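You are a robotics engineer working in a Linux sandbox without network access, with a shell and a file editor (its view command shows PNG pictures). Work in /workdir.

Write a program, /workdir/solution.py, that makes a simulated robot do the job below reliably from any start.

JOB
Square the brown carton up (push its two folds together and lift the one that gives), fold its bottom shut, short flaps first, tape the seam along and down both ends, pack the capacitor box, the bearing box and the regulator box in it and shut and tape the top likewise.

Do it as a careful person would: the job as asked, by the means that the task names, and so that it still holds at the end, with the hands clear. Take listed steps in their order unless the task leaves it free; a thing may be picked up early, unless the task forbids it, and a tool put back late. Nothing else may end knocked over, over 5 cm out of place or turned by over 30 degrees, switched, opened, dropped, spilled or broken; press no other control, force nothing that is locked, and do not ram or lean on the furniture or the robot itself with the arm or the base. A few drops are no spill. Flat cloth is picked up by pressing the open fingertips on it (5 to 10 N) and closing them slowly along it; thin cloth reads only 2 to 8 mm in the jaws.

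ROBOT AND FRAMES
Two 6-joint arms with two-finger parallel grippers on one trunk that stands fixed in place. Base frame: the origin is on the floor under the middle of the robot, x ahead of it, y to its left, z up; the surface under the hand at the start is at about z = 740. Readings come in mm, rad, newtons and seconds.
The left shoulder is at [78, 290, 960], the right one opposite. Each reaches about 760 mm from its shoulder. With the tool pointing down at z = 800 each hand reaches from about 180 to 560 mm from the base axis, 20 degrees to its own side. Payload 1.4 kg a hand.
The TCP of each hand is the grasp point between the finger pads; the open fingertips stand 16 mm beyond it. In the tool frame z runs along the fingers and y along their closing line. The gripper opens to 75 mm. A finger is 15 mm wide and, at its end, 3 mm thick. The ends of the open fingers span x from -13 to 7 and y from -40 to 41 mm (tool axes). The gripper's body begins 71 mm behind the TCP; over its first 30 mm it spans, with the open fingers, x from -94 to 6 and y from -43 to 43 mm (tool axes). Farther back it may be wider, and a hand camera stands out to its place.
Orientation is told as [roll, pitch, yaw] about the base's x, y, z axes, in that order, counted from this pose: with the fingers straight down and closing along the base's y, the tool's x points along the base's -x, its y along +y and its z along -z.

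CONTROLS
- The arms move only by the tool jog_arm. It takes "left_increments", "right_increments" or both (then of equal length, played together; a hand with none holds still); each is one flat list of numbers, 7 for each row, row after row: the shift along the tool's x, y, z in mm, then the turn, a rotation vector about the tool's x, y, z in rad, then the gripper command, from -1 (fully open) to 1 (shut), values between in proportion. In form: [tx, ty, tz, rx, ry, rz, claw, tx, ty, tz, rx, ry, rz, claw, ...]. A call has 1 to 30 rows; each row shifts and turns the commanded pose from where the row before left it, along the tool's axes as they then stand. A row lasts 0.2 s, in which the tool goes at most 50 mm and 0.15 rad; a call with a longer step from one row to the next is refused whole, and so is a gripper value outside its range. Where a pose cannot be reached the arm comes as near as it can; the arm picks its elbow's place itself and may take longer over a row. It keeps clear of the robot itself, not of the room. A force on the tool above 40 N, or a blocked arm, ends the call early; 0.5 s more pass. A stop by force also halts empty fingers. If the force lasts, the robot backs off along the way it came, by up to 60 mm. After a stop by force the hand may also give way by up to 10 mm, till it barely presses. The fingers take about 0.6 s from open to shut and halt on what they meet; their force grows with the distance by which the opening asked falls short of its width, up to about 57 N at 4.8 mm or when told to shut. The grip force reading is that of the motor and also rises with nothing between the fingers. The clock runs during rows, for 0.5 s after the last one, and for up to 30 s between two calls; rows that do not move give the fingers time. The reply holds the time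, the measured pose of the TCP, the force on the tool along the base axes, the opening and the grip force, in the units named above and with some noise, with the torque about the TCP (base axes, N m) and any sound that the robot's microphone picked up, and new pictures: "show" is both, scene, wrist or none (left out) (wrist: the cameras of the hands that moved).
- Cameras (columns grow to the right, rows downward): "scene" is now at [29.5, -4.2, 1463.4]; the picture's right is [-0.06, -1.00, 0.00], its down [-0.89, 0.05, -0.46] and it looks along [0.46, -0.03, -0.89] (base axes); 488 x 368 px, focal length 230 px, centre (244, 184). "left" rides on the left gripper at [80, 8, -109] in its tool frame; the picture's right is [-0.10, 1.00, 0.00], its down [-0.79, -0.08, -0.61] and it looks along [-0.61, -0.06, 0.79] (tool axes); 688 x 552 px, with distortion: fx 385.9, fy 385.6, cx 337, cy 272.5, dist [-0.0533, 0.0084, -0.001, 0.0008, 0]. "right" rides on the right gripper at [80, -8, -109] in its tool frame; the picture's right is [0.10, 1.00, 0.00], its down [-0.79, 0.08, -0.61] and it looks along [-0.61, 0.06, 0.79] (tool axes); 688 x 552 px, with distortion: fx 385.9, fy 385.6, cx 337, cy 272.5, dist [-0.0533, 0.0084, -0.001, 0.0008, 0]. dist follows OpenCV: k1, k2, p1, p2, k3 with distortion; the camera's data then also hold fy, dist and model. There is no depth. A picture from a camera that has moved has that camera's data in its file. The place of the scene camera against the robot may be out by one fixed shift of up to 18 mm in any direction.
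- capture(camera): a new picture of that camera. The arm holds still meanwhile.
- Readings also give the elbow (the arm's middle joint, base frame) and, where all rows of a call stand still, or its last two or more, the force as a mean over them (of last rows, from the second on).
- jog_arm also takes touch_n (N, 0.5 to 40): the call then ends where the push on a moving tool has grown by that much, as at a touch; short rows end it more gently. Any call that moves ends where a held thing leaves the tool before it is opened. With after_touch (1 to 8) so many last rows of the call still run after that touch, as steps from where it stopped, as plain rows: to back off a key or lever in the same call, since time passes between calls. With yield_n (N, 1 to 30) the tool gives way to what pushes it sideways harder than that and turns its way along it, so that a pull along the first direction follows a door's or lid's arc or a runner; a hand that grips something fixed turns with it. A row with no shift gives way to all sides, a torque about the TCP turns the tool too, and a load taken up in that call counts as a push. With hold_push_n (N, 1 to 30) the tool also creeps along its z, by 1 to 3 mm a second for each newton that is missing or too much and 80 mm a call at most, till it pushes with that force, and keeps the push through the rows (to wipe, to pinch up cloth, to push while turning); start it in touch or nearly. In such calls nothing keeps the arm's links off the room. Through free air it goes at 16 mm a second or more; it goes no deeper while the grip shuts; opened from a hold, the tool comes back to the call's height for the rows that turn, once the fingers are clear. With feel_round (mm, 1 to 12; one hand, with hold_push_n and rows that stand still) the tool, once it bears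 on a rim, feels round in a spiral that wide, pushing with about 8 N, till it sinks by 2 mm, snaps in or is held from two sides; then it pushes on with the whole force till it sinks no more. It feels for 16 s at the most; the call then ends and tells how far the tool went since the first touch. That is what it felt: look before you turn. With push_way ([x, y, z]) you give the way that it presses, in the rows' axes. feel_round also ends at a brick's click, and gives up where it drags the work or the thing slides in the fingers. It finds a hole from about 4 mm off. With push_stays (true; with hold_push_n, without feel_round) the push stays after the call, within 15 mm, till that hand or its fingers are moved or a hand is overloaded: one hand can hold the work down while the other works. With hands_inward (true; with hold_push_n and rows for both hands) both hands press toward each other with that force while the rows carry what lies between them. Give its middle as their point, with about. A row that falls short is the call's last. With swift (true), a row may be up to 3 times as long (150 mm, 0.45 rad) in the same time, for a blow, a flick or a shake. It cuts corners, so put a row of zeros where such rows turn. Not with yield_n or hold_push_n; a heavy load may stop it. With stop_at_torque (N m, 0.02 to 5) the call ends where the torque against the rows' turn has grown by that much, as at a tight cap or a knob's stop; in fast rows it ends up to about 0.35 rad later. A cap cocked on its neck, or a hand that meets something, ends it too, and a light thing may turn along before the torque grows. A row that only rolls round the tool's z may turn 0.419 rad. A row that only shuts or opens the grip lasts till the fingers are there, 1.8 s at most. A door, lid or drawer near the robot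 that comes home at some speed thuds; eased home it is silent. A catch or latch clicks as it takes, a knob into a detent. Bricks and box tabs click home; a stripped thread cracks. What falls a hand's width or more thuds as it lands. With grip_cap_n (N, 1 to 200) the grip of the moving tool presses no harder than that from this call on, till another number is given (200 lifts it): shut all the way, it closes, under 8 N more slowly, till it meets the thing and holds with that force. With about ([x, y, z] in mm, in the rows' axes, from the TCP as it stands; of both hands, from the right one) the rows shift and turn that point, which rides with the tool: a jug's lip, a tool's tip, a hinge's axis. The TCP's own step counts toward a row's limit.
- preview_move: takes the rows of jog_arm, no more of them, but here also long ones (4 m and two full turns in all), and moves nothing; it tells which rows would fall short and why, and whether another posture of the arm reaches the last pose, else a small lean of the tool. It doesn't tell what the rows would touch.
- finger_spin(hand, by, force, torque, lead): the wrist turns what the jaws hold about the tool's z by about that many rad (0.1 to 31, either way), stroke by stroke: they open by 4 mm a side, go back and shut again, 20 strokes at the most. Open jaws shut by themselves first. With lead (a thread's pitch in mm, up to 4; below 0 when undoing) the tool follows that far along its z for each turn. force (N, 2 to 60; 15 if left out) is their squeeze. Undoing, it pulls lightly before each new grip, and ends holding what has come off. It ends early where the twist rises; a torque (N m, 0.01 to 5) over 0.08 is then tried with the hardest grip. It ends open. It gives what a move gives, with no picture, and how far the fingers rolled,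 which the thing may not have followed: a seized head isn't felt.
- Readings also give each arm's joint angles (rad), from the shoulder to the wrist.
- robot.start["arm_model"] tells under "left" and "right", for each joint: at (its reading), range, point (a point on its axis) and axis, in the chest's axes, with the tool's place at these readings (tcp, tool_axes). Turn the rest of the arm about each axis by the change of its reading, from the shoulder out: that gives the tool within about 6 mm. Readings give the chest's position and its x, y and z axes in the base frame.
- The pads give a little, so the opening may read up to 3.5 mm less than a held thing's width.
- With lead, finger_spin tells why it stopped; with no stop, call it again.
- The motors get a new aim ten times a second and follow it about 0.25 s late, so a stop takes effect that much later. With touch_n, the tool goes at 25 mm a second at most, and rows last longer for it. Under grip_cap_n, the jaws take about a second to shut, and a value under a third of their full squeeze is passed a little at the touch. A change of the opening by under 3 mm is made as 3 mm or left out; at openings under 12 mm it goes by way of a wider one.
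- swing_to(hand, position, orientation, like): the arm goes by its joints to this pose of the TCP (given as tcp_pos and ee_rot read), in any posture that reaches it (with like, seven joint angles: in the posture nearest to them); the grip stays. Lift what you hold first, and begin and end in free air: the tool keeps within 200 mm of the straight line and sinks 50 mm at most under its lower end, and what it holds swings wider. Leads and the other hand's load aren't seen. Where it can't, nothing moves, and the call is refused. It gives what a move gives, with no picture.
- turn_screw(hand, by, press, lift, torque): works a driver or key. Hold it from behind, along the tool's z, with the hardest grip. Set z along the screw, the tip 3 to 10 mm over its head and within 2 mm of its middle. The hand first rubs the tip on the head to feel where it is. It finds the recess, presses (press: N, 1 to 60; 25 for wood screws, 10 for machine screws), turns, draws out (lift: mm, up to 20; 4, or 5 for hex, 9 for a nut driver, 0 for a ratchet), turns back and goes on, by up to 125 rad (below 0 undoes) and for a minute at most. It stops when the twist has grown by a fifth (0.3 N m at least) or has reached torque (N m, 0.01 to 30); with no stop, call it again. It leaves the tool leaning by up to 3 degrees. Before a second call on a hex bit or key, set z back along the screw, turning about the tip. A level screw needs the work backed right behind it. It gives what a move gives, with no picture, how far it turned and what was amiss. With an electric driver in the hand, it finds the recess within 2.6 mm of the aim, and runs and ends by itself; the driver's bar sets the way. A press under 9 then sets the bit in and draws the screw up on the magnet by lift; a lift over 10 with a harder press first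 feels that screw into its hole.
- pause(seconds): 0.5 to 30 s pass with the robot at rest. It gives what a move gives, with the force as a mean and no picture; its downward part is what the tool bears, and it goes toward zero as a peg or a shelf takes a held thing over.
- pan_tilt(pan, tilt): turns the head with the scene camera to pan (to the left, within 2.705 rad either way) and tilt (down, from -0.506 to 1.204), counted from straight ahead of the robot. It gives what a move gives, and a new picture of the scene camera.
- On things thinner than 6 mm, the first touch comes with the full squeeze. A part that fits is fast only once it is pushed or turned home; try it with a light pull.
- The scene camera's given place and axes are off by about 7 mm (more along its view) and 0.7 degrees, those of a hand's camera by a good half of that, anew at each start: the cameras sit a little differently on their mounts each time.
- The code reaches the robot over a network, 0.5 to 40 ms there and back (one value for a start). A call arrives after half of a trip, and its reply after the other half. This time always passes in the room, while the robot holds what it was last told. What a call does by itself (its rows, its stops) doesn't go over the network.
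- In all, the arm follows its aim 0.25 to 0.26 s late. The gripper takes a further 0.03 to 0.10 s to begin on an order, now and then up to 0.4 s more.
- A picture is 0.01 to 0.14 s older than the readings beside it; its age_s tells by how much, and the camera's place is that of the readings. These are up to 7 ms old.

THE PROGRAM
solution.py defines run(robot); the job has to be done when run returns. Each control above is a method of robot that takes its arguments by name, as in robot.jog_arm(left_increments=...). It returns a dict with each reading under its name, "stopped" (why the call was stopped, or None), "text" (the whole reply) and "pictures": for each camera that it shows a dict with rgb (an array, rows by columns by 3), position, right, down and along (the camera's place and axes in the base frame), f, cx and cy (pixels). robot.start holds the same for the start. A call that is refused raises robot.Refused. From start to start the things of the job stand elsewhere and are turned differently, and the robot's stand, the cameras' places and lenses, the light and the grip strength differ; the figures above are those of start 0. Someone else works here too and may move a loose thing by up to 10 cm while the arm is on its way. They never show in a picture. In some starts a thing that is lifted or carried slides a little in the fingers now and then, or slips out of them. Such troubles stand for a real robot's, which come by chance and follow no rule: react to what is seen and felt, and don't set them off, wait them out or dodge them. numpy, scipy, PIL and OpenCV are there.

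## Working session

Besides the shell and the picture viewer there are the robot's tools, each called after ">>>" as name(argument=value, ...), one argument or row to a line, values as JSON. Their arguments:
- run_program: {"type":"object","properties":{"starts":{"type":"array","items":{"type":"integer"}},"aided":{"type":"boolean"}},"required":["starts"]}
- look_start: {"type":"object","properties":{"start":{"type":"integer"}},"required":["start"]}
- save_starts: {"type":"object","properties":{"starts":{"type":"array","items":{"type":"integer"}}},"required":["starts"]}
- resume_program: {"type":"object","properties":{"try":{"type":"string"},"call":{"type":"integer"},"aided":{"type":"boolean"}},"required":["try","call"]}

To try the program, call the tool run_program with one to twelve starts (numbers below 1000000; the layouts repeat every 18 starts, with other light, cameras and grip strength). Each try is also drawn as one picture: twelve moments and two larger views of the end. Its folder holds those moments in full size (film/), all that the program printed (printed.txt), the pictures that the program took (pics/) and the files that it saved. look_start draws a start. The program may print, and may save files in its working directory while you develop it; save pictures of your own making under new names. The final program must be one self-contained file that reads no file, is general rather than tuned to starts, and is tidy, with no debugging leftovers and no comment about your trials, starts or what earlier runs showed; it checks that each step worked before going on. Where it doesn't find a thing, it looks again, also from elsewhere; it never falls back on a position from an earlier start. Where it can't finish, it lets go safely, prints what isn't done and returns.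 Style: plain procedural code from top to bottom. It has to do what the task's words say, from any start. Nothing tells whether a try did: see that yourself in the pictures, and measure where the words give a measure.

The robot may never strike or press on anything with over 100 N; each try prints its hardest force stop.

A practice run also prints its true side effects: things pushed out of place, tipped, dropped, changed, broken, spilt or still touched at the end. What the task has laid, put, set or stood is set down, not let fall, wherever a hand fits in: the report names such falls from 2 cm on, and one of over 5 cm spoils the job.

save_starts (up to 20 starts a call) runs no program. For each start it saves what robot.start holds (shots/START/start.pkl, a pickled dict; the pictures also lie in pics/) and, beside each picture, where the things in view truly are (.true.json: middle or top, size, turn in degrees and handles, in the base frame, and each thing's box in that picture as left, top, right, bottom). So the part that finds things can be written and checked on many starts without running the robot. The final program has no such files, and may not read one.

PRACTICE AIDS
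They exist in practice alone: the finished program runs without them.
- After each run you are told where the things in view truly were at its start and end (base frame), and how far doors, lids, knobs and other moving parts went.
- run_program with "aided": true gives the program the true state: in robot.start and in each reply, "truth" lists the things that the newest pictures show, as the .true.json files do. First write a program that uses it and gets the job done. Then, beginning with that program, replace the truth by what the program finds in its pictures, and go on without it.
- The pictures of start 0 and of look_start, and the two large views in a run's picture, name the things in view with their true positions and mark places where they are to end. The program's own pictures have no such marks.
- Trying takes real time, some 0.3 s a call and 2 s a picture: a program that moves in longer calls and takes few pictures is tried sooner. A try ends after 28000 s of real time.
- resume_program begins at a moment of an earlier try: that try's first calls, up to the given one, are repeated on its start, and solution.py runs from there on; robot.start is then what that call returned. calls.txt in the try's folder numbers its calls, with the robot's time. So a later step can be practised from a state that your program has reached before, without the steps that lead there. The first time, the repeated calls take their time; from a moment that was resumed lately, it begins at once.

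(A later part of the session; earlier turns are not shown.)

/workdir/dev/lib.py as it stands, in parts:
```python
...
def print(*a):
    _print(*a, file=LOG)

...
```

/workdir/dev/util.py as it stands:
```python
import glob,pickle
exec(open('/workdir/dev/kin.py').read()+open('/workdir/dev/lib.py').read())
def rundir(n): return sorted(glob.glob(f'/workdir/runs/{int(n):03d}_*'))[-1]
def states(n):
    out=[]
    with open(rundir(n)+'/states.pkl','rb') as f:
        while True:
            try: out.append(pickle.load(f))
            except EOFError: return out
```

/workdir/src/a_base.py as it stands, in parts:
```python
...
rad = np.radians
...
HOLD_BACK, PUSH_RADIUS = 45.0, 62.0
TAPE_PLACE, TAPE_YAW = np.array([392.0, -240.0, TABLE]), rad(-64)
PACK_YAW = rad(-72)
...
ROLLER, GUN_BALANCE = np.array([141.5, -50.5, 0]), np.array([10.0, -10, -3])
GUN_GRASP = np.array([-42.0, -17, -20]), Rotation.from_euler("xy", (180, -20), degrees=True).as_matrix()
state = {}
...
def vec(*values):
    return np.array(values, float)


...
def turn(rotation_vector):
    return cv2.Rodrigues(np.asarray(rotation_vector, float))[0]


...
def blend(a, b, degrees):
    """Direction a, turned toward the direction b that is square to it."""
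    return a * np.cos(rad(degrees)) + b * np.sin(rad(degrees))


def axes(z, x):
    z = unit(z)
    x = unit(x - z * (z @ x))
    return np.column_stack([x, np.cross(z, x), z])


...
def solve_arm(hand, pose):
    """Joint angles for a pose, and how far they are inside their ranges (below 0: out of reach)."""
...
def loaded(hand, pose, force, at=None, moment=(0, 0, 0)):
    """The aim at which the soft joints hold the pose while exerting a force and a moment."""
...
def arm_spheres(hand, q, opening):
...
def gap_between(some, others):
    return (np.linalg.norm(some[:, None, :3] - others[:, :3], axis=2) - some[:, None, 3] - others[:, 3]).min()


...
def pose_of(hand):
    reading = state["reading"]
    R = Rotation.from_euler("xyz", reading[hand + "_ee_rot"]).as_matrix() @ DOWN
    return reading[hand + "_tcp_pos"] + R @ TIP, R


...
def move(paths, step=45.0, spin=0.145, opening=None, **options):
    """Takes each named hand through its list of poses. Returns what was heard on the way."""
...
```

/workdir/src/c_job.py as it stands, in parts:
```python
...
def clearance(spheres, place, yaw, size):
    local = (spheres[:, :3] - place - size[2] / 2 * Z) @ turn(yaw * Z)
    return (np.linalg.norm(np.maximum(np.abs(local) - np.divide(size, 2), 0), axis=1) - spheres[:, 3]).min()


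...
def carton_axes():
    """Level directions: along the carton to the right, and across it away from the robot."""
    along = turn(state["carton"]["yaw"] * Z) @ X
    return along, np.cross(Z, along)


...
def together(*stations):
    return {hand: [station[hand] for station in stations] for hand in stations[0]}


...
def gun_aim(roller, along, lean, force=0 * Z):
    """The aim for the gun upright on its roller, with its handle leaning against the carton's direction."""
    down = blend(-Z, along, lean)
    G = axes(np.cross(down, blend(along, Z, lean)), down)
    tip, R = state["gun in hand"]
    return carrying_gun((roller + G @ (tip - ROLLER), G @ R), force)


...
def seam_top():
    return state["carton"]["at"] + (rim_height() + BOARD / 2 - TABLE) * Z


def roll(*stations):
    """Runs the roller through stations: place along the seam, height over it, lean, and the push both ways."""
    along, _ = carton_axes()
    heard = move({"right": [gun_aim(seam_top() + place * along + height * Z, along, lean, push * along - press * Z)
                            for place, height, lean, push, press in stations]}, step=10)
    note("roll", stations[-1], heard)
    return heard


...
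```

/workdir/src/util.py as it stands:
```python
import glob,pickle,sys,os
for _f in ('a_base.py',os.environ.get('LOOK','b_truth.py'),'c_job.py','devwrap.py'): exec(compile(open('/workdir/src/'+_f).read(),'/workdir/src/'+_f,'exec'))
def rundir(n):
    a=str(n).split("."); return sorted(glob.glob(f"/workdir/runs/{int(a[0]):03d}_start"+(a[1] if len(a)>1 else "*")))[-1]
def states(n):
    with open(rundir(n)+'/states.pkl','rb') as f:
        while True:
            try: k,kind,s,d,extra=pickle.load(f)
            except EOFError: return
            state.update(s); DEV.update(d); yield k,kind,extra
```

```bash
cd /workdir/src; ../l 064 | cut -c1-260 | tail -30; ../l 063.0 | grep -v -e " F " -e " span" | cut -c1-230 | grep -e "==" -e "!!" -e "down"; python3 ../dev/sheet.py 2>&1 | head -3; cat ../dev/sheet.py
```

```text
#### 064_start0
  200 == finish_tape t=328 real=0 | w=87 bb=90 bf=90 bl=95 br=94 [ 392. -239.  866.] yaw -64
  201 roll (35, 12, -15, -0.5, 5) heard: rip | w=87 bb=90 bf=90 bl=95 [ 392. -239.  867.] yaw -64 roller [34.  1.  9.] lean -15 true [29.  4. 12.]
  202 roll (15, 12, -15, -0.5, 5)  | w=87 bb=90 bf=90 bl=95 [ 392. -239.  867.] yaw -64 roller [18.  0.  9.] lean -15 true [15.  2. 12.]
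  203 roll (15, 12, -25, -0.5, 5) heard: rip | w=87 bb=90 bf=90 bl=95 [ 392. -239.  867.] yaw -64 roller [17.  1.  9.] lean -24 true [10.  1. 12.]
  204 roll (-5, 12, -25, -0.5, 5)  | w=87 bb=90 bf=90 bl=95 [ 392. -239.  867.] yaw -64 roller [-1.  0.  9.] lean -25 true [-6.  0. 12.]
  205 roll (-5, 12, -33, -0.5, 5) heard: rip | w=87 bb=90 bf=90 bl=95 [ 392. -239.  867.] yaw -64 roller [-3. -0.  8.] lean -32 true [-10.  -0.  12.]
  206 roll (-25, 12, -33, -0.5, 5)  | w=87 bb=90 bf=90 bl=95 [ 392. -239.  867.] yaw -64 roller [-18.   1.   8.] lean -32 true [-24.  -2.  12.]
  ## 207 ['heard: rip, rip']
  207 roll (-25, 12, 0, -0.5, 5) heard: rip, rip | w=87 bb=90 bf=90 bl=95 [ 392. -239.  867.] yaw -64 roller [-34.  -0.   9.] lean -2 true [-44.   4.  12.]
  208 roll (-50, 12, 0, -0.5, 5) heard: rip | w=87 bb=90 bf=90 bl=95 [ 392. -239.  867.] yaw -64 roller [-51.  -2.  10.] lean -0 true [-62.   3.  12.]
  209 roll (-70, 12, 20, -0.5, 5) heard: rip | w=87 bb=90 bf=90 bl=95 [ 392. -239.  867.] yaw -64 roller [-77.   2.  14.] lean 18 true [-93.   8.  13.]
  210 roll (-85, 12, 35, -0.5, 5) heard: rip | w=87 bb=90 bf=90 bl=95 [ 392. -239.  867.] yaw -64 roller [-89.  10.  21.] lean 33 true [-106.   13.   13.]
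  212 roll (-95, 12, 45, 0, 4)  | w=87 bb=90 bf=90 bl=95 [ 391. -240.  866.] yaw -64 roller [-95.   9.  26.] lean 44 true [-108.   11.   13.]
  213 roll (-103, 12, 45, 0, 4)  | w=87 bb=90 bf=90 bl=95 [ 391. -240.  866.] yaw -64 roller [-97.   7.  26.] lean 45 true [-111.    7.   12.]
  214 roll (-110, 12, 45, 0, 4)  | w=87 bb=90 bf=90 bl=95 [ 391. -240.  866.] yaw -64 roller [-120.    3.    0.] lean 43 true [-136.    3.  -16.]
  215 roll (np.float64(-117.10424171990803), np.float64(9.276311449430901), 50, np.float64(0.6945927106677213), np.float64(3.939231012048832))  | w=87 bb=90 bf=90 bl=95 [ 391. -240.  866.] yaw -64 roller [-126.   -0.   -8.] lean 47 true [-142.   -1.  -26.]
  216 roll (np.float64(-120.71345131623848), np.float64(7.192533317427737), 50, np.float64(1.9999999999999998), np.float64(3.464101615137755))  | w=87 bb=90 bf=90 bl=95 [ 391. -240.  866.] yaw -64 roller [-116.   -3.   -2.] lean 50 true [-131.   -6.  -22.]
  217 roll (np.float64(-123.39230484541326), np.float64(4.000000000000002), 50, np.float64(3.064177772475912), np.float64(2.5711504387461575))  | w=87 bb=90 bf=90 bl=95 [ 391. -240.  866.] yaw -64 roller [-111.   -5.    3.] lean 51 true [-126.   -7.  -18.]
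  218 roll (np.float64(-124.8176930361465), np.float64(0.08377813200316497), 50, np.float64(3.7587704831436333), np.float64(1.3680805733026753))  | w=87 bb=90 bf=90 bl=95 [ 391. -240.  866.] yaw -64 roller [-111.   -4.    5.] lean 52 true [-126.   -6.  -17.]
  219 roll (-124, -10, 56, 6, 0) heard: rip | w=87 bb=90 bf=90 bl=95 [ 398. -243.  866.] yaw -61 roller [-112.   -1.    6.] lean 59 true [-128.   -7.  -22.]
  220 roll (-124, -20, 56, 6, 0)  | w=87 bb=90 bf=90 bl=95 [ 398. -243.  866.] yaw -61 roller [-113.   -1.   -2.] lean 59 true [-128.   -6.  -30.]
  221 roll (-124, -35, 56, 6, 0) heard: rip | w=87 bb=90 bf=90 bl=95 [ 398. -243.  866.] yaw -61 roller [-113.   -2.  -18.] lean 59 true [-127.   -7.  -45.]
  222 roll (-124, -50, 56, 6, 0)  | w=87 bb=90 bf=90 bl=95 [ 398. -243.  866.] yaw -61 roller [-113.   -3.  -34.] lean 59 true [-126.   -9.  -60.]
  ## 223 ['right hand out of reach, approached as far as the arm can: row 13 (row 13: the arm would meet the other arm; short by 6.0 mm and 0.017 rad)']
  223 !! finish_tape a move was stopped (out of reach) | w=87 bb=90 bf=90 bl=95 [ 398. -243.  866.] yaw -61
require:273 < move:219 < roll:774 < finish_tape:1119 < attempt:946 RuntimeError('a move was stopped (out of reach)')
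  223 failed | w=87 bb=90 bf=90 bl=95 [ 398. -243.  866.] yaw -61
  0 == survey t=0 real=0 | w=2  [ 339. -164.  746.] yaw -85
  2 == clear_work_place t=3 real=2 | w=2  [ 339. -164.  746.] yaw -85
  19 !! clear_work_place what was held slipped out of the fingers | w=2  [ 339. -164.  746.] yaw -85
  48 == square_up t=64 real=41 | w=2  [ 339. -164.  746.] yaw -85
  70 == stand_on_top_flaps t=112 real=82 | w=71  [412. -81. 815.] yaw -89
  79 == lock_square t=131 real=96 | w=66  [ 358. -116.  866.] yaw -93
  99 == fold_left_flap t=161 real=127 | w=87 br=66 [368. -29. 866.] yaw -88
  122 == fold_right_flap t=193 real=156 | w=89 bl=95 br=66 [367. -26. 866.] yaw -92
  145 == take_gun t=225 real=187 | w=87 bl=95 br=97 [363. -25. 866.] yaw -89
  160 == crease_far_flap t=252 real=205 | w=87 bl=95 br=97 [363. -25. 866.] yaw -89
  171 == crease_near_flap t=278 real=239 | w=87 bb=43 bl=95 br=96 tb=2 [ 397. -244.  866.] yaw -64
  182 == press_flaps t=300 real=264 | w=87 bb=43 bf=47 bl=95 br=94 [ 393. -239.  866.] yaw -64
  189 == start_tape t=309 real=272 | w=87 bb=90 bf=87 bl=95 br=94 [ 392. -239.  866.] yaw -64
  197 == hold_far_edge t=322 real=289 | w=87 bb=90 bf=90 bl=95 br=94 [ 392. -239.  866.] yaw -64
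  200 == finish_tape t=328 real=296 | w=87 bb=90 bf=90 bl=95 br=94 [ 392. -239.  866.] yaw -64
  209 == leave_tape t=345 real=317 | w=87 bb=90 bf=90 bl=95 [ 392. -240.  866.] yaw -64
  213 == rest_gun t=353 real=326 | w=87 bb=90 bf=90 bl=95 [ 392. -240.  866.] yaw -64
  219 == lay_on_side t=369 real=339 | w=87 bb=90 bf=90 bl=95 [ 392. -240.  866.] yaw -64
  226 down | w=87 bb=90 bf=90 bl=94 [431. -69. 818.] yaw -89
  228 == stand_upright t=389 real=354 | w=87 bb=90 bf=90 bl=94 [431. -69. 818.] yaw -89
  237 == pack_capacitor t=408 real=366 | w=88  [352. -13. 792.] yaw -76
  252 down | w=88  [353. -14. 792.] yaw -75 cap [ -5. -21. -50.] 3/21
  256 == pack_bearing t=433 real=386 | w=88  [357. -14. 792.] yaw -76 cap [ -9. -28. -30.] 8/3
  270 down | w=88 tr=6 [357. -14. 793.] yaw -75 cap [ -8. -29. -30.] 7/3 bea [  8. -20.  42.] 2/18
  274 == pack_regulator t=457 real=406 | w=88  [358. -14. 792.] yaw -75 cap [ -8. -28. -30.] 7/3 bea [ 10. -34.  44.] 3/0
  287 down | w=88  [358. -14. 792.] yaw -75 cap [ -9. -28. -30.] 7/3 reg [-2. 11.  2.] 4/3 bea [ 10. -34.  44.] 3/0
  292 == fold_left_flap t=478 real=424 | w=88  [358. -14. 792.] yaw -75 cap [-10. -28. -35.] 8/3 reg [-5. -3.  7.] 7/46 bea [ 10. -34.  44.] 3/0
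  324 == fold_right_flap t=516 real=465 | w=88 tl=81 [376. -21. 792.] yaw -92 cap [ -9. -28. -44.] 5/3 reg [-4. -8.  1.] 14/49 bea [ 13. -34.  48.] 5/0
  347 == take_gun t=549 real=501 | w=88 tl=75 tr=94 [376. -16. 792.] yaw -88
  356 == crease_far_flap t=564 real=514 | w=88 tl=75 tr=94 [376. -17. 792.] yaw -88
  362 !! crease_far_flap a move was stopped (out of reach) | w=92 tf=12 tl=65 tr=94 [ 384. -247.  804.] yaw -64 tilt [  0.  80. -10.]
Traceback (most recent call last):
  File "/workdir/src/../dev/sheet.py", line 3, in <module>
    a=sys.argv[1].split("."); run=sorted(glob.glob(f"/workdir/runs/{int(a[0]):03d}_start"+(a[1] if len(a)>1 else "*")))[-1]
import sys,glob,os,cv2,numpy as np
# usage: sheet.py RUN pattern [cols] [scale] ; scene pictures are cropped
a=sys.argv[1].split("."); run=sorted(glob.glob(f"/workdir/runs/{int(a[0]):03d}_start"+(a[1] if len(a)>1 else "*")))[-1]
pats=sys.argv[2].split(',')
fs=[]
for p in pats:
    if p.isdigit(): fs+=sorted(glob.glob(f'{run}/c{int(p):04d}_*.*g'))
    elif '-' in p and p.replace('-','').isdigit():
        a,b=map(int,p.split('-')); fs+=[f for f in sorted(glob.glob(f'{run}/c[0-9]*_*.*g')) if a<=int(os.path.basename(f)[1:5])<=b]
    else: fs+=sorted(glob.glob(f'{run}/{p}'))
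cols=int(sys.argv[3]) if len(sys.argv)>3 else 3
w=int(sys.argv[4]) if len(sys.argv)>4 else 460
h=w*4//5
rows=-(-len(fs)//cols)
W=np.zeros((rows*h,cols*w,3),np.uint8)
for i,f in enumerate(fs):
    im=cv2.imread(f)
    if im.shape[1]==488:
        if not os.environ.get('FULL'): im=im[40:280,120:420]
    elif im.shape[1]==688: im=im[::-1,::-1]
    im=cv2.resize(im,(w,h),interpolation=cv2.INTER_CUBIC if im.shape[1]<w else cv2.INTER_AREA)
    cv2.putText(im,os.path.basename(f)[:-4],(4,14),0,.5,(0,255,255),1)
    W[i//cols*h:i//cols*h+h,i%cols*w:i%cols*w+w]=im
cv2.imwrite('/workdir/pics/s.png',W)
```

```bash
cd /workdir; ls runs/063_start0/c0*png | tr '\n' ' ' | sed 's/runs.063_start0.//g'; python3 dev/sheet.py 63.0 184,189,191,197,207,213 3 500
```

```text
c0002_scene.png c0003_scene.png c0005_left.png c0014_left.png c0028_scene.png c0030_left.png c0040_left.png c0049_scene.png c0070_scene.png c0079_scene.png c0099_scene.png c0122_scene.png c0145_scene.png c0146_right.png c0154_right.png c0160_right.png c0162_left.png c0171_scene.png c0173_left.png c0182_scene.png c0184_left.png c0189_scene.png c0191_left.png c0192_scene.png c0197_left.png c0207_left.png c0213_scene.png c0220_scene.png c0228_scene.png c0237_scene.png c0238_scene.png c0240_left.png c0246_scene.png c0248_left.png c0255_left.png c0257_scene.png c0259_left.png c0264_scene.png c0266_left.png c0273_left.png c0275_scene.png c0277_left.png c0283_scene.png c0285_left.png c0290_left.png c0292_scene.png c0324_scene.png c0347_scene.png c0348_right.png c0350_right.png c0356_right.png c0358_left.png 
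```

View /workdir/pics/s.png

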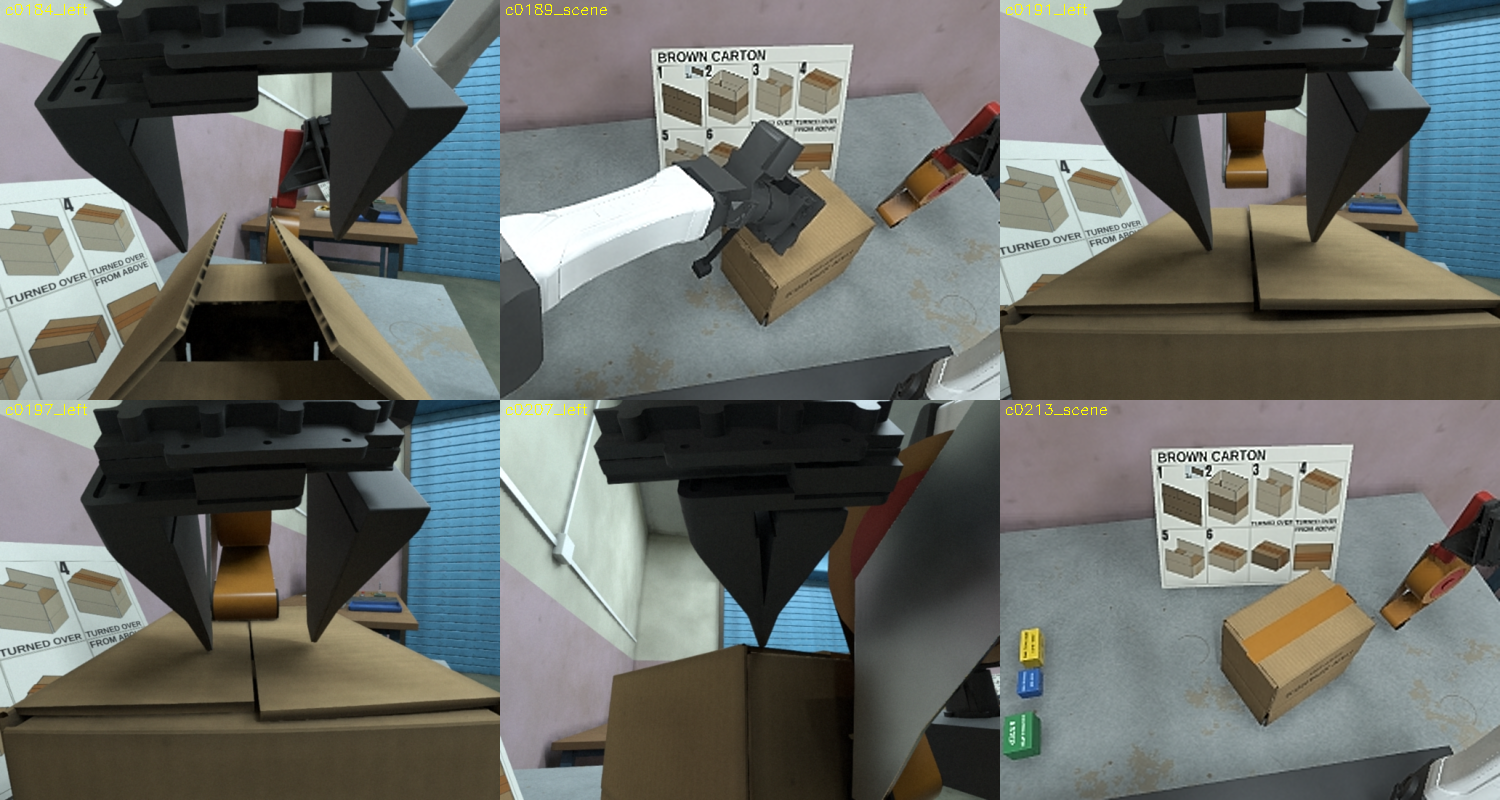

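```bash
cd /workdir/src; cat > /tmp/opt.py <<'E'
exec(open('/workdir/src/util.py').read())
from scipy.optimize import differential_evolution
state["gun in hand"]=GUN_GRASP
def plate(a): return min(clearance(a[10:],vec(0,0,870),0,(316,820,23)),clearance(a[10:],vec(0,0,870),0,(70,70,600)))
def leaf(a):
    d=(573+(a[:,2]-740)*.364-a[:,0])*.94-a[:,3]; return np.maximum(d,a[:,2]-a[:,3]-1005).min()
def test(cx,cy,yaw,H,L):
    along=turn(rad(yaw)*Z)@X; across=np.cross(Z,along); top=vec(cx,cy,H)
    G=[solve_arm('right',gun_aim(top+p*along+h*Z,along,l,f*along)) for p,h,l,f in((-128,25,L,0),(-128,5,L,0),(-110,-35,L,0),(-150,-45,30,0),(-110,-35,L,6))]
    A=[arm_spheres('right',q,22) for q,m in G]; gun=np.vstack(A[:4])
    gun=gun[gun[:,1]>cy+60]
    def parts(v):
        back,hy,pitch,roll=v
        pose=top-back*along+62*across, axes(blend(blend(along,-across,hy),-Z,pitch),-Z)@turn(rad(roll)*Z)
        q,m=solve_arm('left',loaded('left',pose,-10*Z)); q0,m0=solve_arm('left',pose); a=arm_spheres('left',q,0); a0=arm_spheres('left',q0,0)
        return [min(gap_between(a,gun),gap_between(a0,gun)+10),leaf(a0)+35,min(m,m0)*600,(a0[:,2]-a0[:,3]).min()-740+30,clearance(a0[:-72],vec(cx,cy,740),rad(yaw),(227,157,H-740))+45]
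    r=differential_evolution(lambda v:-min(parts(v)),[(-60,98),(0,100),(10,90),(-180,180)],maxiter=25,popsize=10,seed=1,polish=False)
    print(cx,cy,yaw,H,L,'right reach %.2f plate %.0f'%(min(m for q,m in G),min(map(plate,A))),r.x.round(),np.round(parts(r.x)),flush=True)
for c in((392,-240,-64),(392,-290,-64),(392,-240,-55),(392,-280,-55)):
    for H in(919,844): test(*c,H,62)
E
time python3 /tmp/opt.py
```

```text
392 -240 -64 919 62 right reach 0.18 plate 26 [  98.   56.   11. -153.] [ 69.  71.  80. 131. 109.]
392 -240 -64 844 62 right reach 0.18 plate 20 [ 98.  35.  14. -82.] [ 69. 125. 261. 117. 110.]
392 -290 -64 919 62 right reach 0.21 plate 38 [  97.   55.   10. -145.] [ 83.  88.  98. 132. 109.]
392 -290 -64 844 62 right reach 0.21 plate 19 [ 98.  36.  18. -71.] [ 81. 130. 316. 124. 110.]
392 -240 -55 919 62 right reach 0.23 plate 3 [ 98.  46.  15. -75.] [106. 168. 260. 195. 110.]
392 -240 -55 844 62 right reach 0.23 plate 3 [ 98.  51.  18. -68.] [111. 137. 241. 120. 111.]
392 -280 -55 919 62 right reach 0.24 plate 4 [ 98.  56.  16. -34.] [112. 172. 220. 157. 111.]
392 -280 -55 844 62 right reach 0.23 plate 4 [ 98.  55.  25. -72.] [113. 129. 247. 130. 112.]
real	0m45.895s
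user	0m37.195s
sys	0m8.800s
```

```bash
cd /workdir/src; python3 - <<'E'
s=open('/tmp/opt.py').read()
s=s.replace("62*across","55*across").replace("    r=diff","    for v in V: print('   ',v,np.round(parts(v)))\n    r=diff").replace("(-60,98),(0,100),(10,90)","(59,60),(0,100),(24,90)")
s=s[:s.index('for c in')]+"V=[(60,45,25,-75),(75,45,25,-75),(60,55,25,-75)]\nfor c in((395,-255,-62),(400,-260,-60)):\n    for H in(919,844): test(*c,H,62)"
exec(s)
E
```

```text
    (60, 45, 25, -75) [ 52. 135.  80. 205.  93.]
    (75, 45, 25, -75) [ 56. 141. 154. 205.  97.]
    (60, 55, 25, -75) [  51.  125. -206.  198.   90.]
395 -255 -62 919 62 right reach 0.21 plate 27 [  60.   53.   24. -162.] [ 61. 105.  88. 158.  84.]
    (60, 45, 25, -75) [ 53. 109. 142. 130.  93.]
    (75, 45, 25, -75) [ 60. 115. 218. 130.  97.]
    (60, 55, 25, -75) [  49.   94. -142.  128.   93.]
395 -255 -62 844 62 right reach 0.21 plate 19 [  60.   40.   27. -155.] [ 65. 124.  80.  90.  81.]
    (60, 45, 25, -75) [ 61. 140. 108. 205.  93.]
    (75, 45, 25, -75) [ 66. 146. 184. 205.  97.]
    (60, 55, 25, -75) [  59.  125. -169.  199.   92.]
400 -260 -60 919 62 right reach 0.24 plate 27 [  60.   52.   24. -149.] [ 69. 106.  86. 160.  85.]
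    (60, 45, 25, -75) [ 65. 114. 169. 130.  93.]
    (75, 45, 25, -75) [ 72. 120. 247. 130.  97.]
    (60, 55, 25, -75) [  57.   94. -105.  129.   96.]
400 -260 -60 844 62 right reach 0.24 plate 18 [  60.   44.   25. -156.] [ 73. 118.  77.  86.  81.]
```

```bash
cd /workdir/src; sed -i 's/np.array(\[392.0, -240.0, TABLE\]), rad(-64)/np.array([397.0, -255.0, TABLE]), rad(-62)/' a_base.py
./sub c_job.py <<'E'
    carton.update(at=TAPE_PLACE.copy(), yaw=TAPE_YAW)
===>
    carton.update(at=TAPE_PLACE + (side > 0) * vec(-10, 45, 0), yaw=TAPE_YAW - (side > 0) * rad(16))
=====
def hold_far_edge():
...
    now = pose_of("left")
===>
def hold_far_edge():
    (along, across), top = carton_axes(), seam_top()
    hold = top - 60 * along + 55 * across, axes(blend(blend(along, -across, 42), -Z, 25), -Z) @ turn(rad(-75) * Z)
    now = pose_of("left")
=====
loaded("left", hold, -10 * Z)]}, step=15)
===>
loaded("left", hold, -13 * Z)]}, step=15)
=====
def finish_tape():
...
def leave_tape():
===>
def roller_at():
    """Where the readings put the roller: how far along the seam, and how high above it."""
    (tip, R), (grasp, Q) = pose_of("right"), state["gun in hand"]
    roller = tip + R @ Q.T @ (ROLLER - grasp) - seam_top()
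    return roller @ carton_axes()[0], roller[2]


def finish_tape():
    roll((0, 12, 5, -1, 8), (-45, 12, 15, -0.5, 6), (-65, 15, 40, -0.3, 5), (-72, 22, 58, 0, 4))
    place, level = roller_at()
    for place in np.arange(-86, -135, -8):
        roll((place, level, 58, 0, 4))
        if roller_at()[1] < level - 8:
            break
    wall = roller_at()[0] + 5
    roll((wall - 5, level - 12, 60, 0, 0))
    roll((wall, level - 12, 60, 6, 0))
    roll((wall, level - 22, 60, 6, 0))
    roll((wall, level - 60, 60, 6, 0))
    for lean in (48, 40, 32, 24, 16):
        if "snap" in roll((wall, level - 60 - (60 - lean) / 3, lean, 5, 0)):
            break
    roll((wall - 35, -45, 25, 0, 0), (wall - 35, 50, 25, 0, 0))


def leave_tape():
E
START=0 ./mk | head -20; START=0 ./mk 7 063.0 160
```

```text
leaned_into_reach:125 < above:355 < lay_on_side:869 < attempt:948 RuntimeError('the right hand cannot reach [ 462. -377.  957.]')
square_up/fla {'table': (-13, 41, 'left')}
stand_on_top_flaps/lyi {'pole': (-2, 45, 'right')}
take_gun/inv {'reach': (4, 140, 'right[-0.7  0.4  2.2  0.3  1.2  2. ]'), 'leaf': (1, 140, 'gun')}
leave_tape/inv {'guncarton': (20, 201, 'right')}
rest_gun/inv {'guncarton': (33, 205, 'right')}
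dry end 212 calls 323 s 
leave_tape/inv {'guncarton': (16, 219, 'right')}
dry end 222 calls 93 s 
```

>>> resume_program(
  try="063_start0",
  call=160,
  aided=true,
)

```text
start 0: the program ran to its end; ended at 336 s after 44 calls; force stops 0; side effects: spares back bottom is still touched; pk gun is still touched; picture: runs/065_start0/film.png
truly, at the start (base frame, mm): brown carton middle [332.0, -89.0, 742.0], turned -85.0 degrees; capacitor box middle [369.0, 84.0, 758.0], turned -72.0 degrees; brown carton inside top [288.0, -93.0, 818.0], turned -85.0 degrees; bearing box middle [536.0, 183.0, 754.0], turned 44.0 degrees; regulator box middle [416.0, 187.0, 762.0], turned 102.0 degrees; brown carton left wall middle [329.0, -54.0, 748.0], turned to 2.0 degrees (shut 90.0, open 0.0); brown carton left bottom flap middle [245.0, -62.0, 748.0], turned to 0.0 degrees (shut 90.0, open 0.0); brown carton front bottom flap middle [244.0, -97.0, 742.0], turned to 0.0 degrees (shut 90.0, open 0.0); brown carton back wall middle [346.0, -238.0, 751.0], turned to 178.0 degrees (shut 90.0, open 0.0); brown carton left top flap middle [414.0, -46.0, 748.0], turned to 0.0 degrees (shut 90.0, open 0.0); brown carton back bottom flap middle [257.0, -246.0, 751.0], turned to 0.0 degrees (shut 90.0, open 0.0); brown carton front top flap middle [421.0, -81.0, 742.0], turned to 0.0 degrees (shut 90.0, open 0.0); brown carton back top flap middle [434.0, -230.0, 751.0], turned to 0.0 degrees (shut 90.0, open 0.0); red tape gun middle [426.0, -434.0, 769.0], turned 14.0 degrees; carton leaflet middle [723.0, -225.0, 873.0], turned -96.0 degrees
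truly, at the end (base frame, mm): brown carton middle [325.0, -279.0, 866.0], turned -62.0 degrees; capacitor box middle [511.0, 281.0, 758.0], turned 4.0 degrees; brown carton inside top [392.0, -242.0, 911.0], turned -62.0 degrees; bearing box middle [429.0, 280.0, 754.0], turned 2.0 degrees; regulator box middle [317.0, 280.0, 762.0], turned -176.0 degrees; brown carton left bottom flap middle [357.0, -181.0, 910.0], turned to 94.8 degrees (shut 90.0, open 0.0); brown carton back bottom flap middle [429.0, -229.0, 917.0], turned to 90.4 degrees (shut 90.0, open 0.0); red tape gun middle [316.0, -91.0, 1055.0], turned -63.0 degrees; brown carton back wall middle [463.0, -211.0, 866.0], turned to 92.6 degrees (shut 90.0, open 0.0); brown carton left wall middle [341.0, -146.0, 866.0], turned to 87.4 degrees (shut 90.0, open 0.0); brown carton front bottom flap middle [358.0, -260.0, 917.0], turned to 90.4 degrees (shut 90.0, open 0.0); brown carton right bottom flap middle [430.0, -309.0, 911.0], turned to 93.6 degrees (shut 90.0, open 0.0); brown carton left top flap middle [341.0, -147.0, 782.0], turned to 0.3 degrees (shut 90.0, open 0.0); brown carton right wall middle [447.0, -343.0, 866.0], turned to 87.4 degrees (shut 90.0, open 0.0); brown carton front top flap middle [325.0, -278.0, 778.0], turned to 0.6 degrees (shut 90.0, open 0.0); carton leaflet middle [723.0, -225.0, 873.0], turned -96.0 degrees
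truly, parts that move: brown carton left wall turns from 90 (shut) to 0 (open) degrees: 2 at the start, 2 to 135 on the way, 87.4 at the end; brown carton left bottom flap turns from 90 (shut) to 0 (open) degrees: 0 at the start, 0 to 172 on the way, 94.8 at the end; brown carton front bottom flap turns from 90 (shut) to 0 (open) degrees: 0 at the start, -1.1 to 90.4 on the way, 90.4 at the end; brown carton back wall turns from 90 (shut) to 0 (open) degrees: 178 at the start, 45 to 178 on the way, 92.6 at the end; brown carton left top flap turns from 90 (shut) to 0 (open) degrees: 0 at the start, 0 to 0.3 on the way, 0.3 at the end; brown carton back bottom flap turns from 90 (shut) to 0 (open) degrees: 0 at the start, -6.8 to 90.4 on the way, 90.4 at the end; brown carton front top flap turns from 90 (shut) to 0 (open) degrees: 0 at the start, -1.2 to 1.5 on the way, 0.6 at the end; brown carton back top flap turns from 90 (shut) to 0 (open) degrees: 0 at the start, 0 to 8.2 on the way, 0.9 at the end
```

```bash
cd /workdir/src; sed -i 's/note("roll", stations\[-1\], heard)/note("roll", np.round(stations[-1]), heard)/' c_job.py; ../l | sed 's/np.float64(\(-\?[0-9]*\)[0-9.]*)/\1/g' | cut -c1-220
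```

```text
#### 065_start0
  160 == crease_far_flap t=252 real=0 | w=87 bl=95 br=97 [363. -25. 866.] yaw -89
  167 rolled [0.1 0.3 1.3] | w=87 bb=82 bl=95 br=96 tb=8 [ 392. -208.  866.] yaw -78
  171 == crease_near_flap t=277 real=37 | w=87 bb=43 bl=95 br=96 tb=2 [ 390. -213.  866.] yaw -78
  178 rolled [-0.9  1.1 -0.9] | w=87 bb=43 bf=85 bl=95 br=94 [ 398. -257.  867.] yaw -62
  182 == press_flaps t=300 real=69 | w=87 bb=43 bf=47 bl=95 br=94 [ 401. -256.  866.] yaw -62
  185 press 0.6928670237601201 | w=87 bb=52 bf=47 bl=95 br=94 [ 400. -256.  866.] yaw -62
  186 press 0.4940129278951851 | w=87 bb=60 bf=56 bl=95 br=94 [ 398. -257.  866.] yaw -62
  187 press -1.6913234721656727 | w=87 bb=73 bf=68 bl=95 br=94 [ 398. -257.  866.] yaw -62
  188 press -4.930743149287455 | w=87 bb=90 bf=87 bl=95 br=94 [ 398. -257.  866.] yaw -62
  189 == start_tape t=309 real=80 | w=87 bb=90 bf=87 bl=95 br=94 [ 398. -257.  866.] yaw -62
  grasp [-38.5 -17.7 -27.4] [ 1.2 -6.4  0. ]
  193 roll (124, -55, -10, -5, 0) heard: rip | w=87 bb=90 bf=87 bl=95 br=94 [ 399. -257.  866.] yaw -62 roller [123.   4. -49.] lean -10 true [127.   2. -51.]
  194 roll (124, -5, -5, -5, 0) heard: rip | w=87 bb=90 bf=87 bl=95 br=94 [ 399. -257.  866.] yaw -62 roller [122.   2.  -9.] lean -6 true [126.   1. -11.]
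  195 roll (110, 18, -2, 0, 1) heard: rip | w=87 bb=90 bf=87 bl=95 br=94 [ 399. -257.  866.] yaw -62 roller [114.   2.  17.] lean -2 true [114.   4.  18.]
  196 roll (35, 12, 0, -1, 12)  | w=87 bb=90 bf=88 bl=95 br=94 [ 399. -256.  866.] yaw -62 roller [107.  -3.  10.] lean 11 true [115.  -2.  12.]
  197 == hold_far_edge t=321 real=99 | w=87 bb=90 bf=88 bl=95 br=94 [ 399. -256.  866.] yaw -62
  200 == finish_tape t=327 real=107 | w=87 bb=90 bf=88 bl=95 br=94 [ 394. -245.  866.] yaw -62
  ## 201 ['heard: rip, rip, rip']
  201 roll (-72, 22, 58, 0, 4) heard: rip, rip, rip | w=87 bb=90 bf=90 bl=95 br=94 [ 394. -245.  866.] yaw -62 roller [-65.   3.  27.] lean 56 true [-73.   6.  12.]
  202 roll (np.int64(-86), 25, 58, 0, 4) heard: rip | w=87 bb=90 bf=90 bl=95 br=94 [ 394. -245.  866.] yaw -62 roller [-71.  -1.  28.] lean 58 true [-80.   2.  13.]
  203 roll (np.int64(-94), 25, 58, 0, 4)  | w=87 bb=90 bf=90 bl=95 br=94 [ 394. -245.  866.] yaw -62 roller [-79.  -0.  28.] lean 58 true [-87.   3.  13.]
  ## 204 ['right hand out of reach, approached as far as the arm can: row 1 (row 1: the arm would meet the other arm; short by 8.0 mm and 0.0 rad)']
  204 !! finish_tape a move was stopped (out of reach) | w=87 bb=90 bf=90 bl=95 br=94 [ 394. -245.  866.] yaw -62
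require:273 < move:219 < roll:774 < finish_tape:823 < attempt:948 RuntimeError('a move was stopped (out of reach)')
  204 failed | w=87 bb=90 bf=90 bl=95 br=94 [ 394. -245.  866.] yaw -62
```

```bash
cd /workdir/src; cat > /tmp/g.py <<'E'
exec(open('/workdir/src/util.py').read())
def show(tag,L,Rr):
    a=arm_spheres('left',solve_arm('left',L)[0],0); b=arm_spheres('right',solve_arm('right',Rr)[0],22)
    d=np.linalg.norm(a[:,None,:3]-b[None,:,:3],axis=2)-a[:,None,3]-b[None,:,3]
    for k in np.argsort(d.ravel())[:3]:
        i,j=np.unravel_index(k,d.shape); print(tag,round(d[i,j]),i,j,a[i].round(),b[j].round())
for k,kind,e in states('65'):
    if k==203 and kind=='jog_arm':
        along=carton_axes()[0]
        show('aim',state['aim']['left'],gun_aim(seam_top()-102*along+25*Z,along,58,-4*Z)); show('meas',pose_of('left'),pose_of('right'))
        show('mix',pose_of('left'),gun_aim(seam_top()-102*along+25*Z,along,58,-4*Z))
for k,kind,e in states('64'):
    if k==223 and kind=='jog_arm': show('64',pose_of('left'),pose_of('right'))
E
python3 /tmp/g.py; ls ../runs/065_start0/film
```

```text
aim 50 9 105 [ 325.   99. 1096.   50.] [ 260.   12. 1093.    9.]
aim 50 9 109 [ 325.   99. 1096.   50.] [ 250.   18. 1097.   10.]
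aim 51 9 101 [ 325.   99. 1096.   50.] [ 269.    7. 1088.    8.]
meas 56 8 42 [ 286.  127. 1107.   50.] [ 213.   30. 1108.   16.]
meas 57 9 117 [ 312.  107. 1126.   50.] [ 237.   18. 1099.   13.]
meas 57 8 117 [ 286.  127. 1107.   50.] [ 237.   18. 1099.   13.]
mix 49 8 117 [ 286.  127. 1107.   50.] [ 232.   29. 1106.   13.]
mix 51 9 117 [ 312.  107. 1126.   50.] [ 232.   29. 1106.   13.]
mix 51 9 113 [ 312.  107. 1126.   50.] [ 241.   24. 1102.   12.]
64 44 9 38 [ 266.  147. 1187.   50.] [ 214.   68. 1130.   16.]
64 46 9 34 [ 266.  147. 1187.   50.] [ 221.   51. 1152.   16.]
64 47 8 42 [ 236.  169. 1178.   50.] [ 207.   84. 1109.   16.]
00_0s.png
01_23s.png
02_40s.png
03_66s.png
04_90s.png
05_112s.png
06_144s.png
07_170s.png
08_214s.png
09_272s.png
10_300s.png
11_336s.png
```

View /workdir/runs/065_start0/film.png

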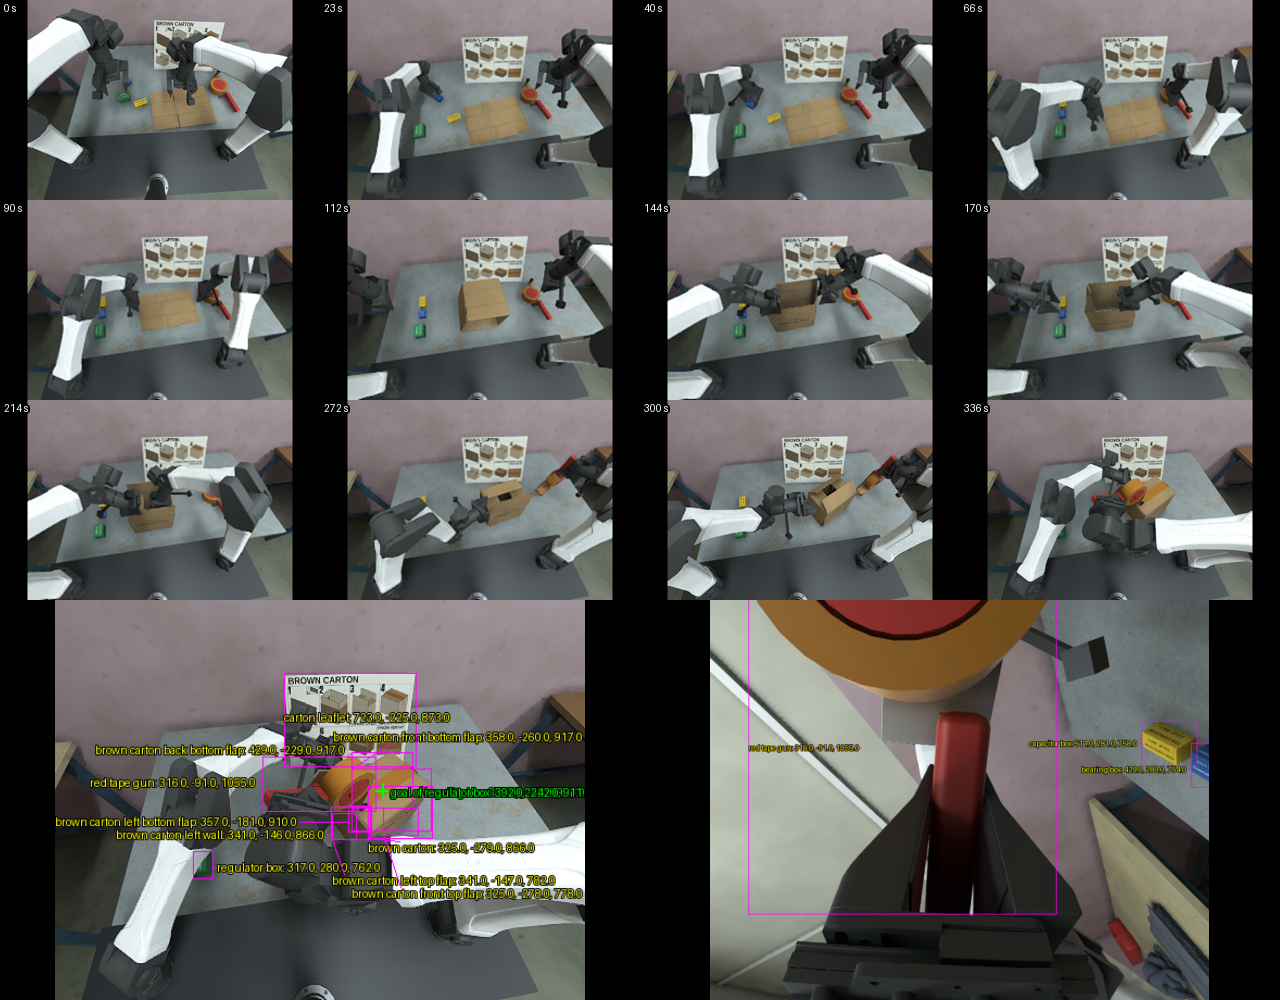

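```bash
cd /workdir/src; cat > /tmp/opt.py <<'E'
exec(open('/workdir/src/util.py').read())
from scipy.optimize import differential_evolution
state["gun in hand"]=GUN_GRASP
def plate(a): return min(clearance(a[10:],vec(0,0,870),0,(316,820,23)),clearance(a[10:],vec(0,0,870),0,(70,70,600)))
def leaf(a):
    d=(573+(a[:,2]-740)*.364-a[:,0])*.94-a[:,3]; return np.maximum(d,a[:,2]-a[:,3]-1005).min()
def handle(pose):
    G=pose[1]@GUN_GRASP[1].T; return np.array([(*(pose[0]+G@(vec(x,-17,0)-GUN_GRASP[0])),17) for x in(-140,-115,-90)])
def test(cx,cy,yaw,H,L):
    along=turn(rad(yaw)*Z)@X; across=np.cross(Z,along); top=vec(cx,cy,H)
    P=[gun_aim(top+p*along+h*Z,along,l,f*along-d*Z) for p,h,l,f,d in((-125,25,L-2,0,0),(-128,10,L,0,0),(-110,-35,L,0,0),(-150,-45,30,0,0),(-120,25,L-2,0,4),(-110,-35,L,6,0))]
    G=[solve_arm('right',p) for p in P]
    A=[arm_spheres('right',q,22) for q,m in G]; gun=np.vstack(A); hd=np.vstack([handle(p) for p in P[:4]])
    gun=gun[gun[:,1]>cy+100]
    def parts(v):
        back,hy,pitch,roll=v
        pose=top-back*along+55*across, axes(blend(blend(along,-across,hy),-Z,pitch),-Z)@turn(rad(roll)*Z)
        q,m=solve_arm('left',loaded('left',pose,-12*Z)); q0,m0=solve_arm('left',pose); a=arm_spheres('left',q,0); a0=arm_spheres('left',q0,0)
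        return [min(gap_between(a,gun),gap_between(a0,gun)),gap_between(a0,hd)+50,leaf(a0)+45,min(m,m0)*600,(a0[:,2]-a0[:,3]).min()-740+40,clearance(a0[:-72],vec(cx,cy,740),rad(yaw),(227,157,H-740))+55]
    r=differential_evolution(lambda v:-min(parts(v)),[(74,75),(0,100),(24,90),(-180,180)],maxiter=20,popsize=8,seed=1,polish=False)
    print(cx,cy,yaw,H,L,'right reach %.2f plate %.0f'%(min(m for q,m in G),min(map(plate,A))),r.x.round(),np.round(parts(r.x)),np.round(parts((75,42,25,-140))),flush=True)
for c in((397,-255,-62),(397,-300,-62),(405,-280,-56),(410,-290,-52)):
    for H in(919,844): test(*c,H,60)
E
time python3 /tmp/opt.py
```

```text
397 -255 -62 919 60 right reach 0.23 plate 32 [  74.   55.   25. -165.] [ 66.  94. 114.  87. 171. 103.] [ 53.  86. 151. 268. 175. 102.]
397 -255 -62 844 60 right reach 0.23 plate 24 [  74.   46.   24. -163.] [ 68.  89. 121.  81.  93. 102.] [ 51.  90. 126. 268. 100. 102.]
397 -300 -62 919 60 right reach 0.27 plate 41 [ 75.  37.  24. -71.] [ 71.  93. 165. 203. 215. 104.] [ 53. 100. 154. 212. 175. 102.]
397 -300 -62 844 60 right reach 0.27 plate 23 [  74.   52.   25. -168.] [ 78. 101. 107.  83.  95. 103.] [ 52. 102. 128. 212. 100. 102.]
405 -280 -56 919 60 right reach 0.32 plate 25 [ 74.  47.  24. -72.] [ 89. 117. 161. 198. 215. 108.] [ 54. 121. 165. 149. 175. 102.]
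405 -280 -56 844 60 right reach 0.25 plate 21 [ 75.  47.  24. -67.] [ 93. 118. 139. 248. 139. 108.] [ 52. 123. 139. 149. 100. 102.]
410 -290 -52 919 60 right reach 0.32 plate 27 [ 75.  50.  24. -65.] [106. 138. 169. 201. 214. 109.] [ 55. 141. 173.  90. 175. 102.]
410 -290 -52 844 60 right reach 0.12 plate 20 [ 75.  54.  25. -63.] [106. 138. 141. 159. 139. 111.] [ 54. 142. 147.  90. 100. 102.]
real	0m41.520s
user	0m33.429s
sys	0m8.261s
```

```bash
cd /workdir/src; sed -i 's/np.array(\[397.0, -255.0, TABLE\]), rad(-62)/np.array([408.0, -285.0, TABLE]), rad(-55)/' a_base.py
./sub c_job.py <<'E'
vec(-10, 45, 0), yaw=TAPE_YAW - (side > 0) * rad(16))
===>
vec(-20, 75, 0), yaw=TAPE_YAW - (side > 0) * rad(23))
=====
top - 60 * along + 55 * across, axes(blend(blend(along, -across, 42), -Z, 25), -Z) @ turn(rad(-75) * Z)
===>
top - 65 * along + 55 * across, axes(blend(blend(along, -across, 47), -Z, 25), -Z) @ turn(rad(-70) * Z)
=====
    roll((124, 5, -3, -2, 0), (118, 15, -2, -1, 0), (110, 18, -2, 0, 1))
    roll((100, 12, -2, -0.5, 6), (50, 12, 0, -1, 8), (35, 12, 0, -1, 12))
===>
    roll((124, 5, -3, -3, 0), (118, 18, -2, -1, 0), (104, 24, -2, -0.5, 0))
    roll((102, 12, -2, 0, 5), (50, 12, 0, -1, 7), (35, 12, 0, -1, 10))
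=====
    def station(angle, force, spare=0.0, lift=0.0):
        way = min(angle / 75, 1)
===>
    def station(angle, force, spare=0.0, lift=0.0, way=1.0):
=====
("right", 55 - 13 * way, np.pi / 2)
===>
("right", 72 - 30 * way, np.pi / 2)
=====
station(0, 0, 25).items()})
    move(together(station(0, 0), station(0, 10)), step=10)
===>
station(0, 0, 25, way=0).items()})
    move(together(station(0, 0, way=0), station(0, 7, way=0)), step=10)
    move(together(*(station(0, 7, way=way) for way in (0.25, 0.5, 0.75, 1)), station(0, 10)), step=20, spin=0.1)
E
START=0 ./mk | head -20; START=17 ./mk | grep -e leaf -e Err;  START=0 ./mk 10 063.0 160
```

```text
square_up/fla {'table': (-13, 41, 'left')}
stand_on_top_flaps/lyi {'pole': (-2, 45, 'right')}
take_gun/inv {'reach': (4, 140, 'right[-0.7  0.4  2.2  0.3  1.2  2. ]'), 'leaf': (1, 140, 'gun')}
press_flaps/inv {'reach': (-14, 165, 'left[1.1 1.1 0.2 1.  1.6 0.1]')}
finish_tape/inv {'pole': (34, 191, 'right')}
leave_tape/inv {'guncarton': (21, 201, 'right')}
rest_gun/inv {'guncarton': (9, 205, 'right')}
lay_on_side/inv {'reach': (-2, 215, 'left[ 0.7  0.6  2.6 -1.6  1.2 -1.3]'), 'pole': (2, 213, 'left')}
stand_upright/lyi {'pole': (15, 223, 'right')}
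pack_bearing/upr {'reach': (5, 259, 'left[ 0.8  1.2  0.6  1.5  1.2 -0.5]')}
crease_far_flap/upr {'pole': (31, 356, 'left')}
finish_tape/upr {'pole': (34, 399, 'right')}
leave_tape/upr {'guncarton': (21, 409, 'right')}
return_gun/upr {'reach': (4, 414, 'right[-0.7  0.4  2.2  0.4  1.2  2. ]'), 'leaf': (1, 415, 'gun'), 'guncarton': (-25, 414, 'right')}
dry end 418 calls 637 s 
clear_work_place/fla {'leaf': (5, 7, 'left')}
lay_on_side/inv {'reach': (-2, 207, 'left[ 0.7  0.6  2.6 -1.6  1.2 -1.3]'), 'pole': (2, 205, 'left'), 'leaf': (15, 210, 'right')}
press_flaps/inv {'reach': (-14, 183, 'left[1.1 1.1 0.2 1.  1.6 0.1]')}
start_tape/inv {'reach': (0, 190, 'right[-0.6  0.8  0.3  1.4  0.5 -0.7]')}
leave_tape/inv {'guncarton': (17, 219, 'right')}
rest_gun/inv {'guncarton': (11, 223, 'right')}
lay_on_side/inv {'reach': (-2, 233, 'left[ 0.7  0.6  2.6 -1.6  1.2 -1.3]'), 'pole': (2, 231, 'left')}
stand_upright/lyi {'pole': (15, 240, 'right')}
dry end 247 calls 151 s 
```

```bash
cd /workdir/src; sed -i 's/np.array(\[408.0, -285.0, TABLE\]), rad(-55)/np.array([404.0, -260.0, TABLE]), rad(-55)/' a_base.py
./sub c_job.py <<'E'
    def station(angle, force, spare=0.0, lift=0.0, way=1.0):
===>
    def station(angle, force, spare=0.0, lift=0.0, way=0.4):
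        way = min(way + angle / 125, 1)
=====
for way in (0.25, 0.5, 0.75, 1))
===>
for way in (0.2, 0.4))
=====
72 - 30 * way
===>
np.interp(way, (0, 0.4, 1), (70, 52, 42))
=====
gun_aim(top + 160 * along + 30 * Z, along, -10)
===>
gun_aim(top + 160 * along + 5 * Z, along, -8)
E
sed -i 's/^for c in.*/for c in((404,-260,-55),):/; s/(75,42,25,-140)/(65,47,25,-70)/' /tmp/opt.py; python3 /tmp/opt.py
START=0 ./mk | head -20; START=17 ./mk | grep -e leaf -e Err;  START=0 ./mk 10 063.0 160
```

```text
404 -260 -55 919 60 right reach 0.31 plate 19 [ 74.  45.  24. -69.] [ 90. 116. 169. 331. 215. 107.] [ 84. 112. 162. 227. 215. 106.]
404 -260 -55 844 60 right reach 0.31 plate 18 [  74.   58.   25. -172.] [ 95. 122. 110.  98.  97. 105.] [ 91. 116. 136. 291. 140. 106.]
square_up/fla {'table': (-13, 41, 'left')}
stand_on_top_flaps/lyi {'pole': (-2, 45, 'right')}
take_gun/inv {'reach': (4, 140, 'right[-0.7  0.4  2.2  0.3  1.2  2. ]'), 'leaf': (1, 140, 'gun')}
crease_near_flap/inv {'pole': (35, 159, 'left')}
finish_tape/inv {'pole': (28, 191, 'right')}
leave_tape/inv {'guncarton': (21, 201, 'right')}
rest_gun/inv {'guncarton': (30, 205, 'right')}
lay_on_side/inv {'pole': (2, 213, 'left')}
stand_upright/lyi {'pole': (15, 223, 'right')}
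pack_bearing/upr {'reach': (5, 259, 'left[ 0.8  1.2  0.6  1.5  1.2 -0.5]')}
crease_far_flap/upr {'pole': (25, 356, 'left')}
crease_near_flap/upr {'pole': (34, 371, 'left')}
finish_tape/upr {'pole': (28, 399, 'right')}
leave_tape/upr {'guncarton': (20, 409, 'right')}
return_gun/upr {'reach': (4, 414, 'right[-0.7  0.4  2.2  0.4  1.2  2. ]'), 'leaf': (1, 415, 'gun'), 'guncarton': (-23, 416, 'right')}
dry end 418 calls 632 s 
clear_work_place/fla {'leaf': (5, 7, 'left')}
lay_on_side/inv {'pole': (2, 206, 'left'), 'leaf': (15, 210, 'right')}
crease_near_flap/inv {'pole': (33, 177, 'left')}
leave_tape/inv {'guncarton': (17, 219, 'right')}
rest_gun/inv {'guncarton': (32, 223, 'right')}
lay_on_side/inv {'pole': (2, 231, 'left')}
stand_upright/lyi {'pole': (15, 240, 'right')}
dry end 247 calls 149 s 
```

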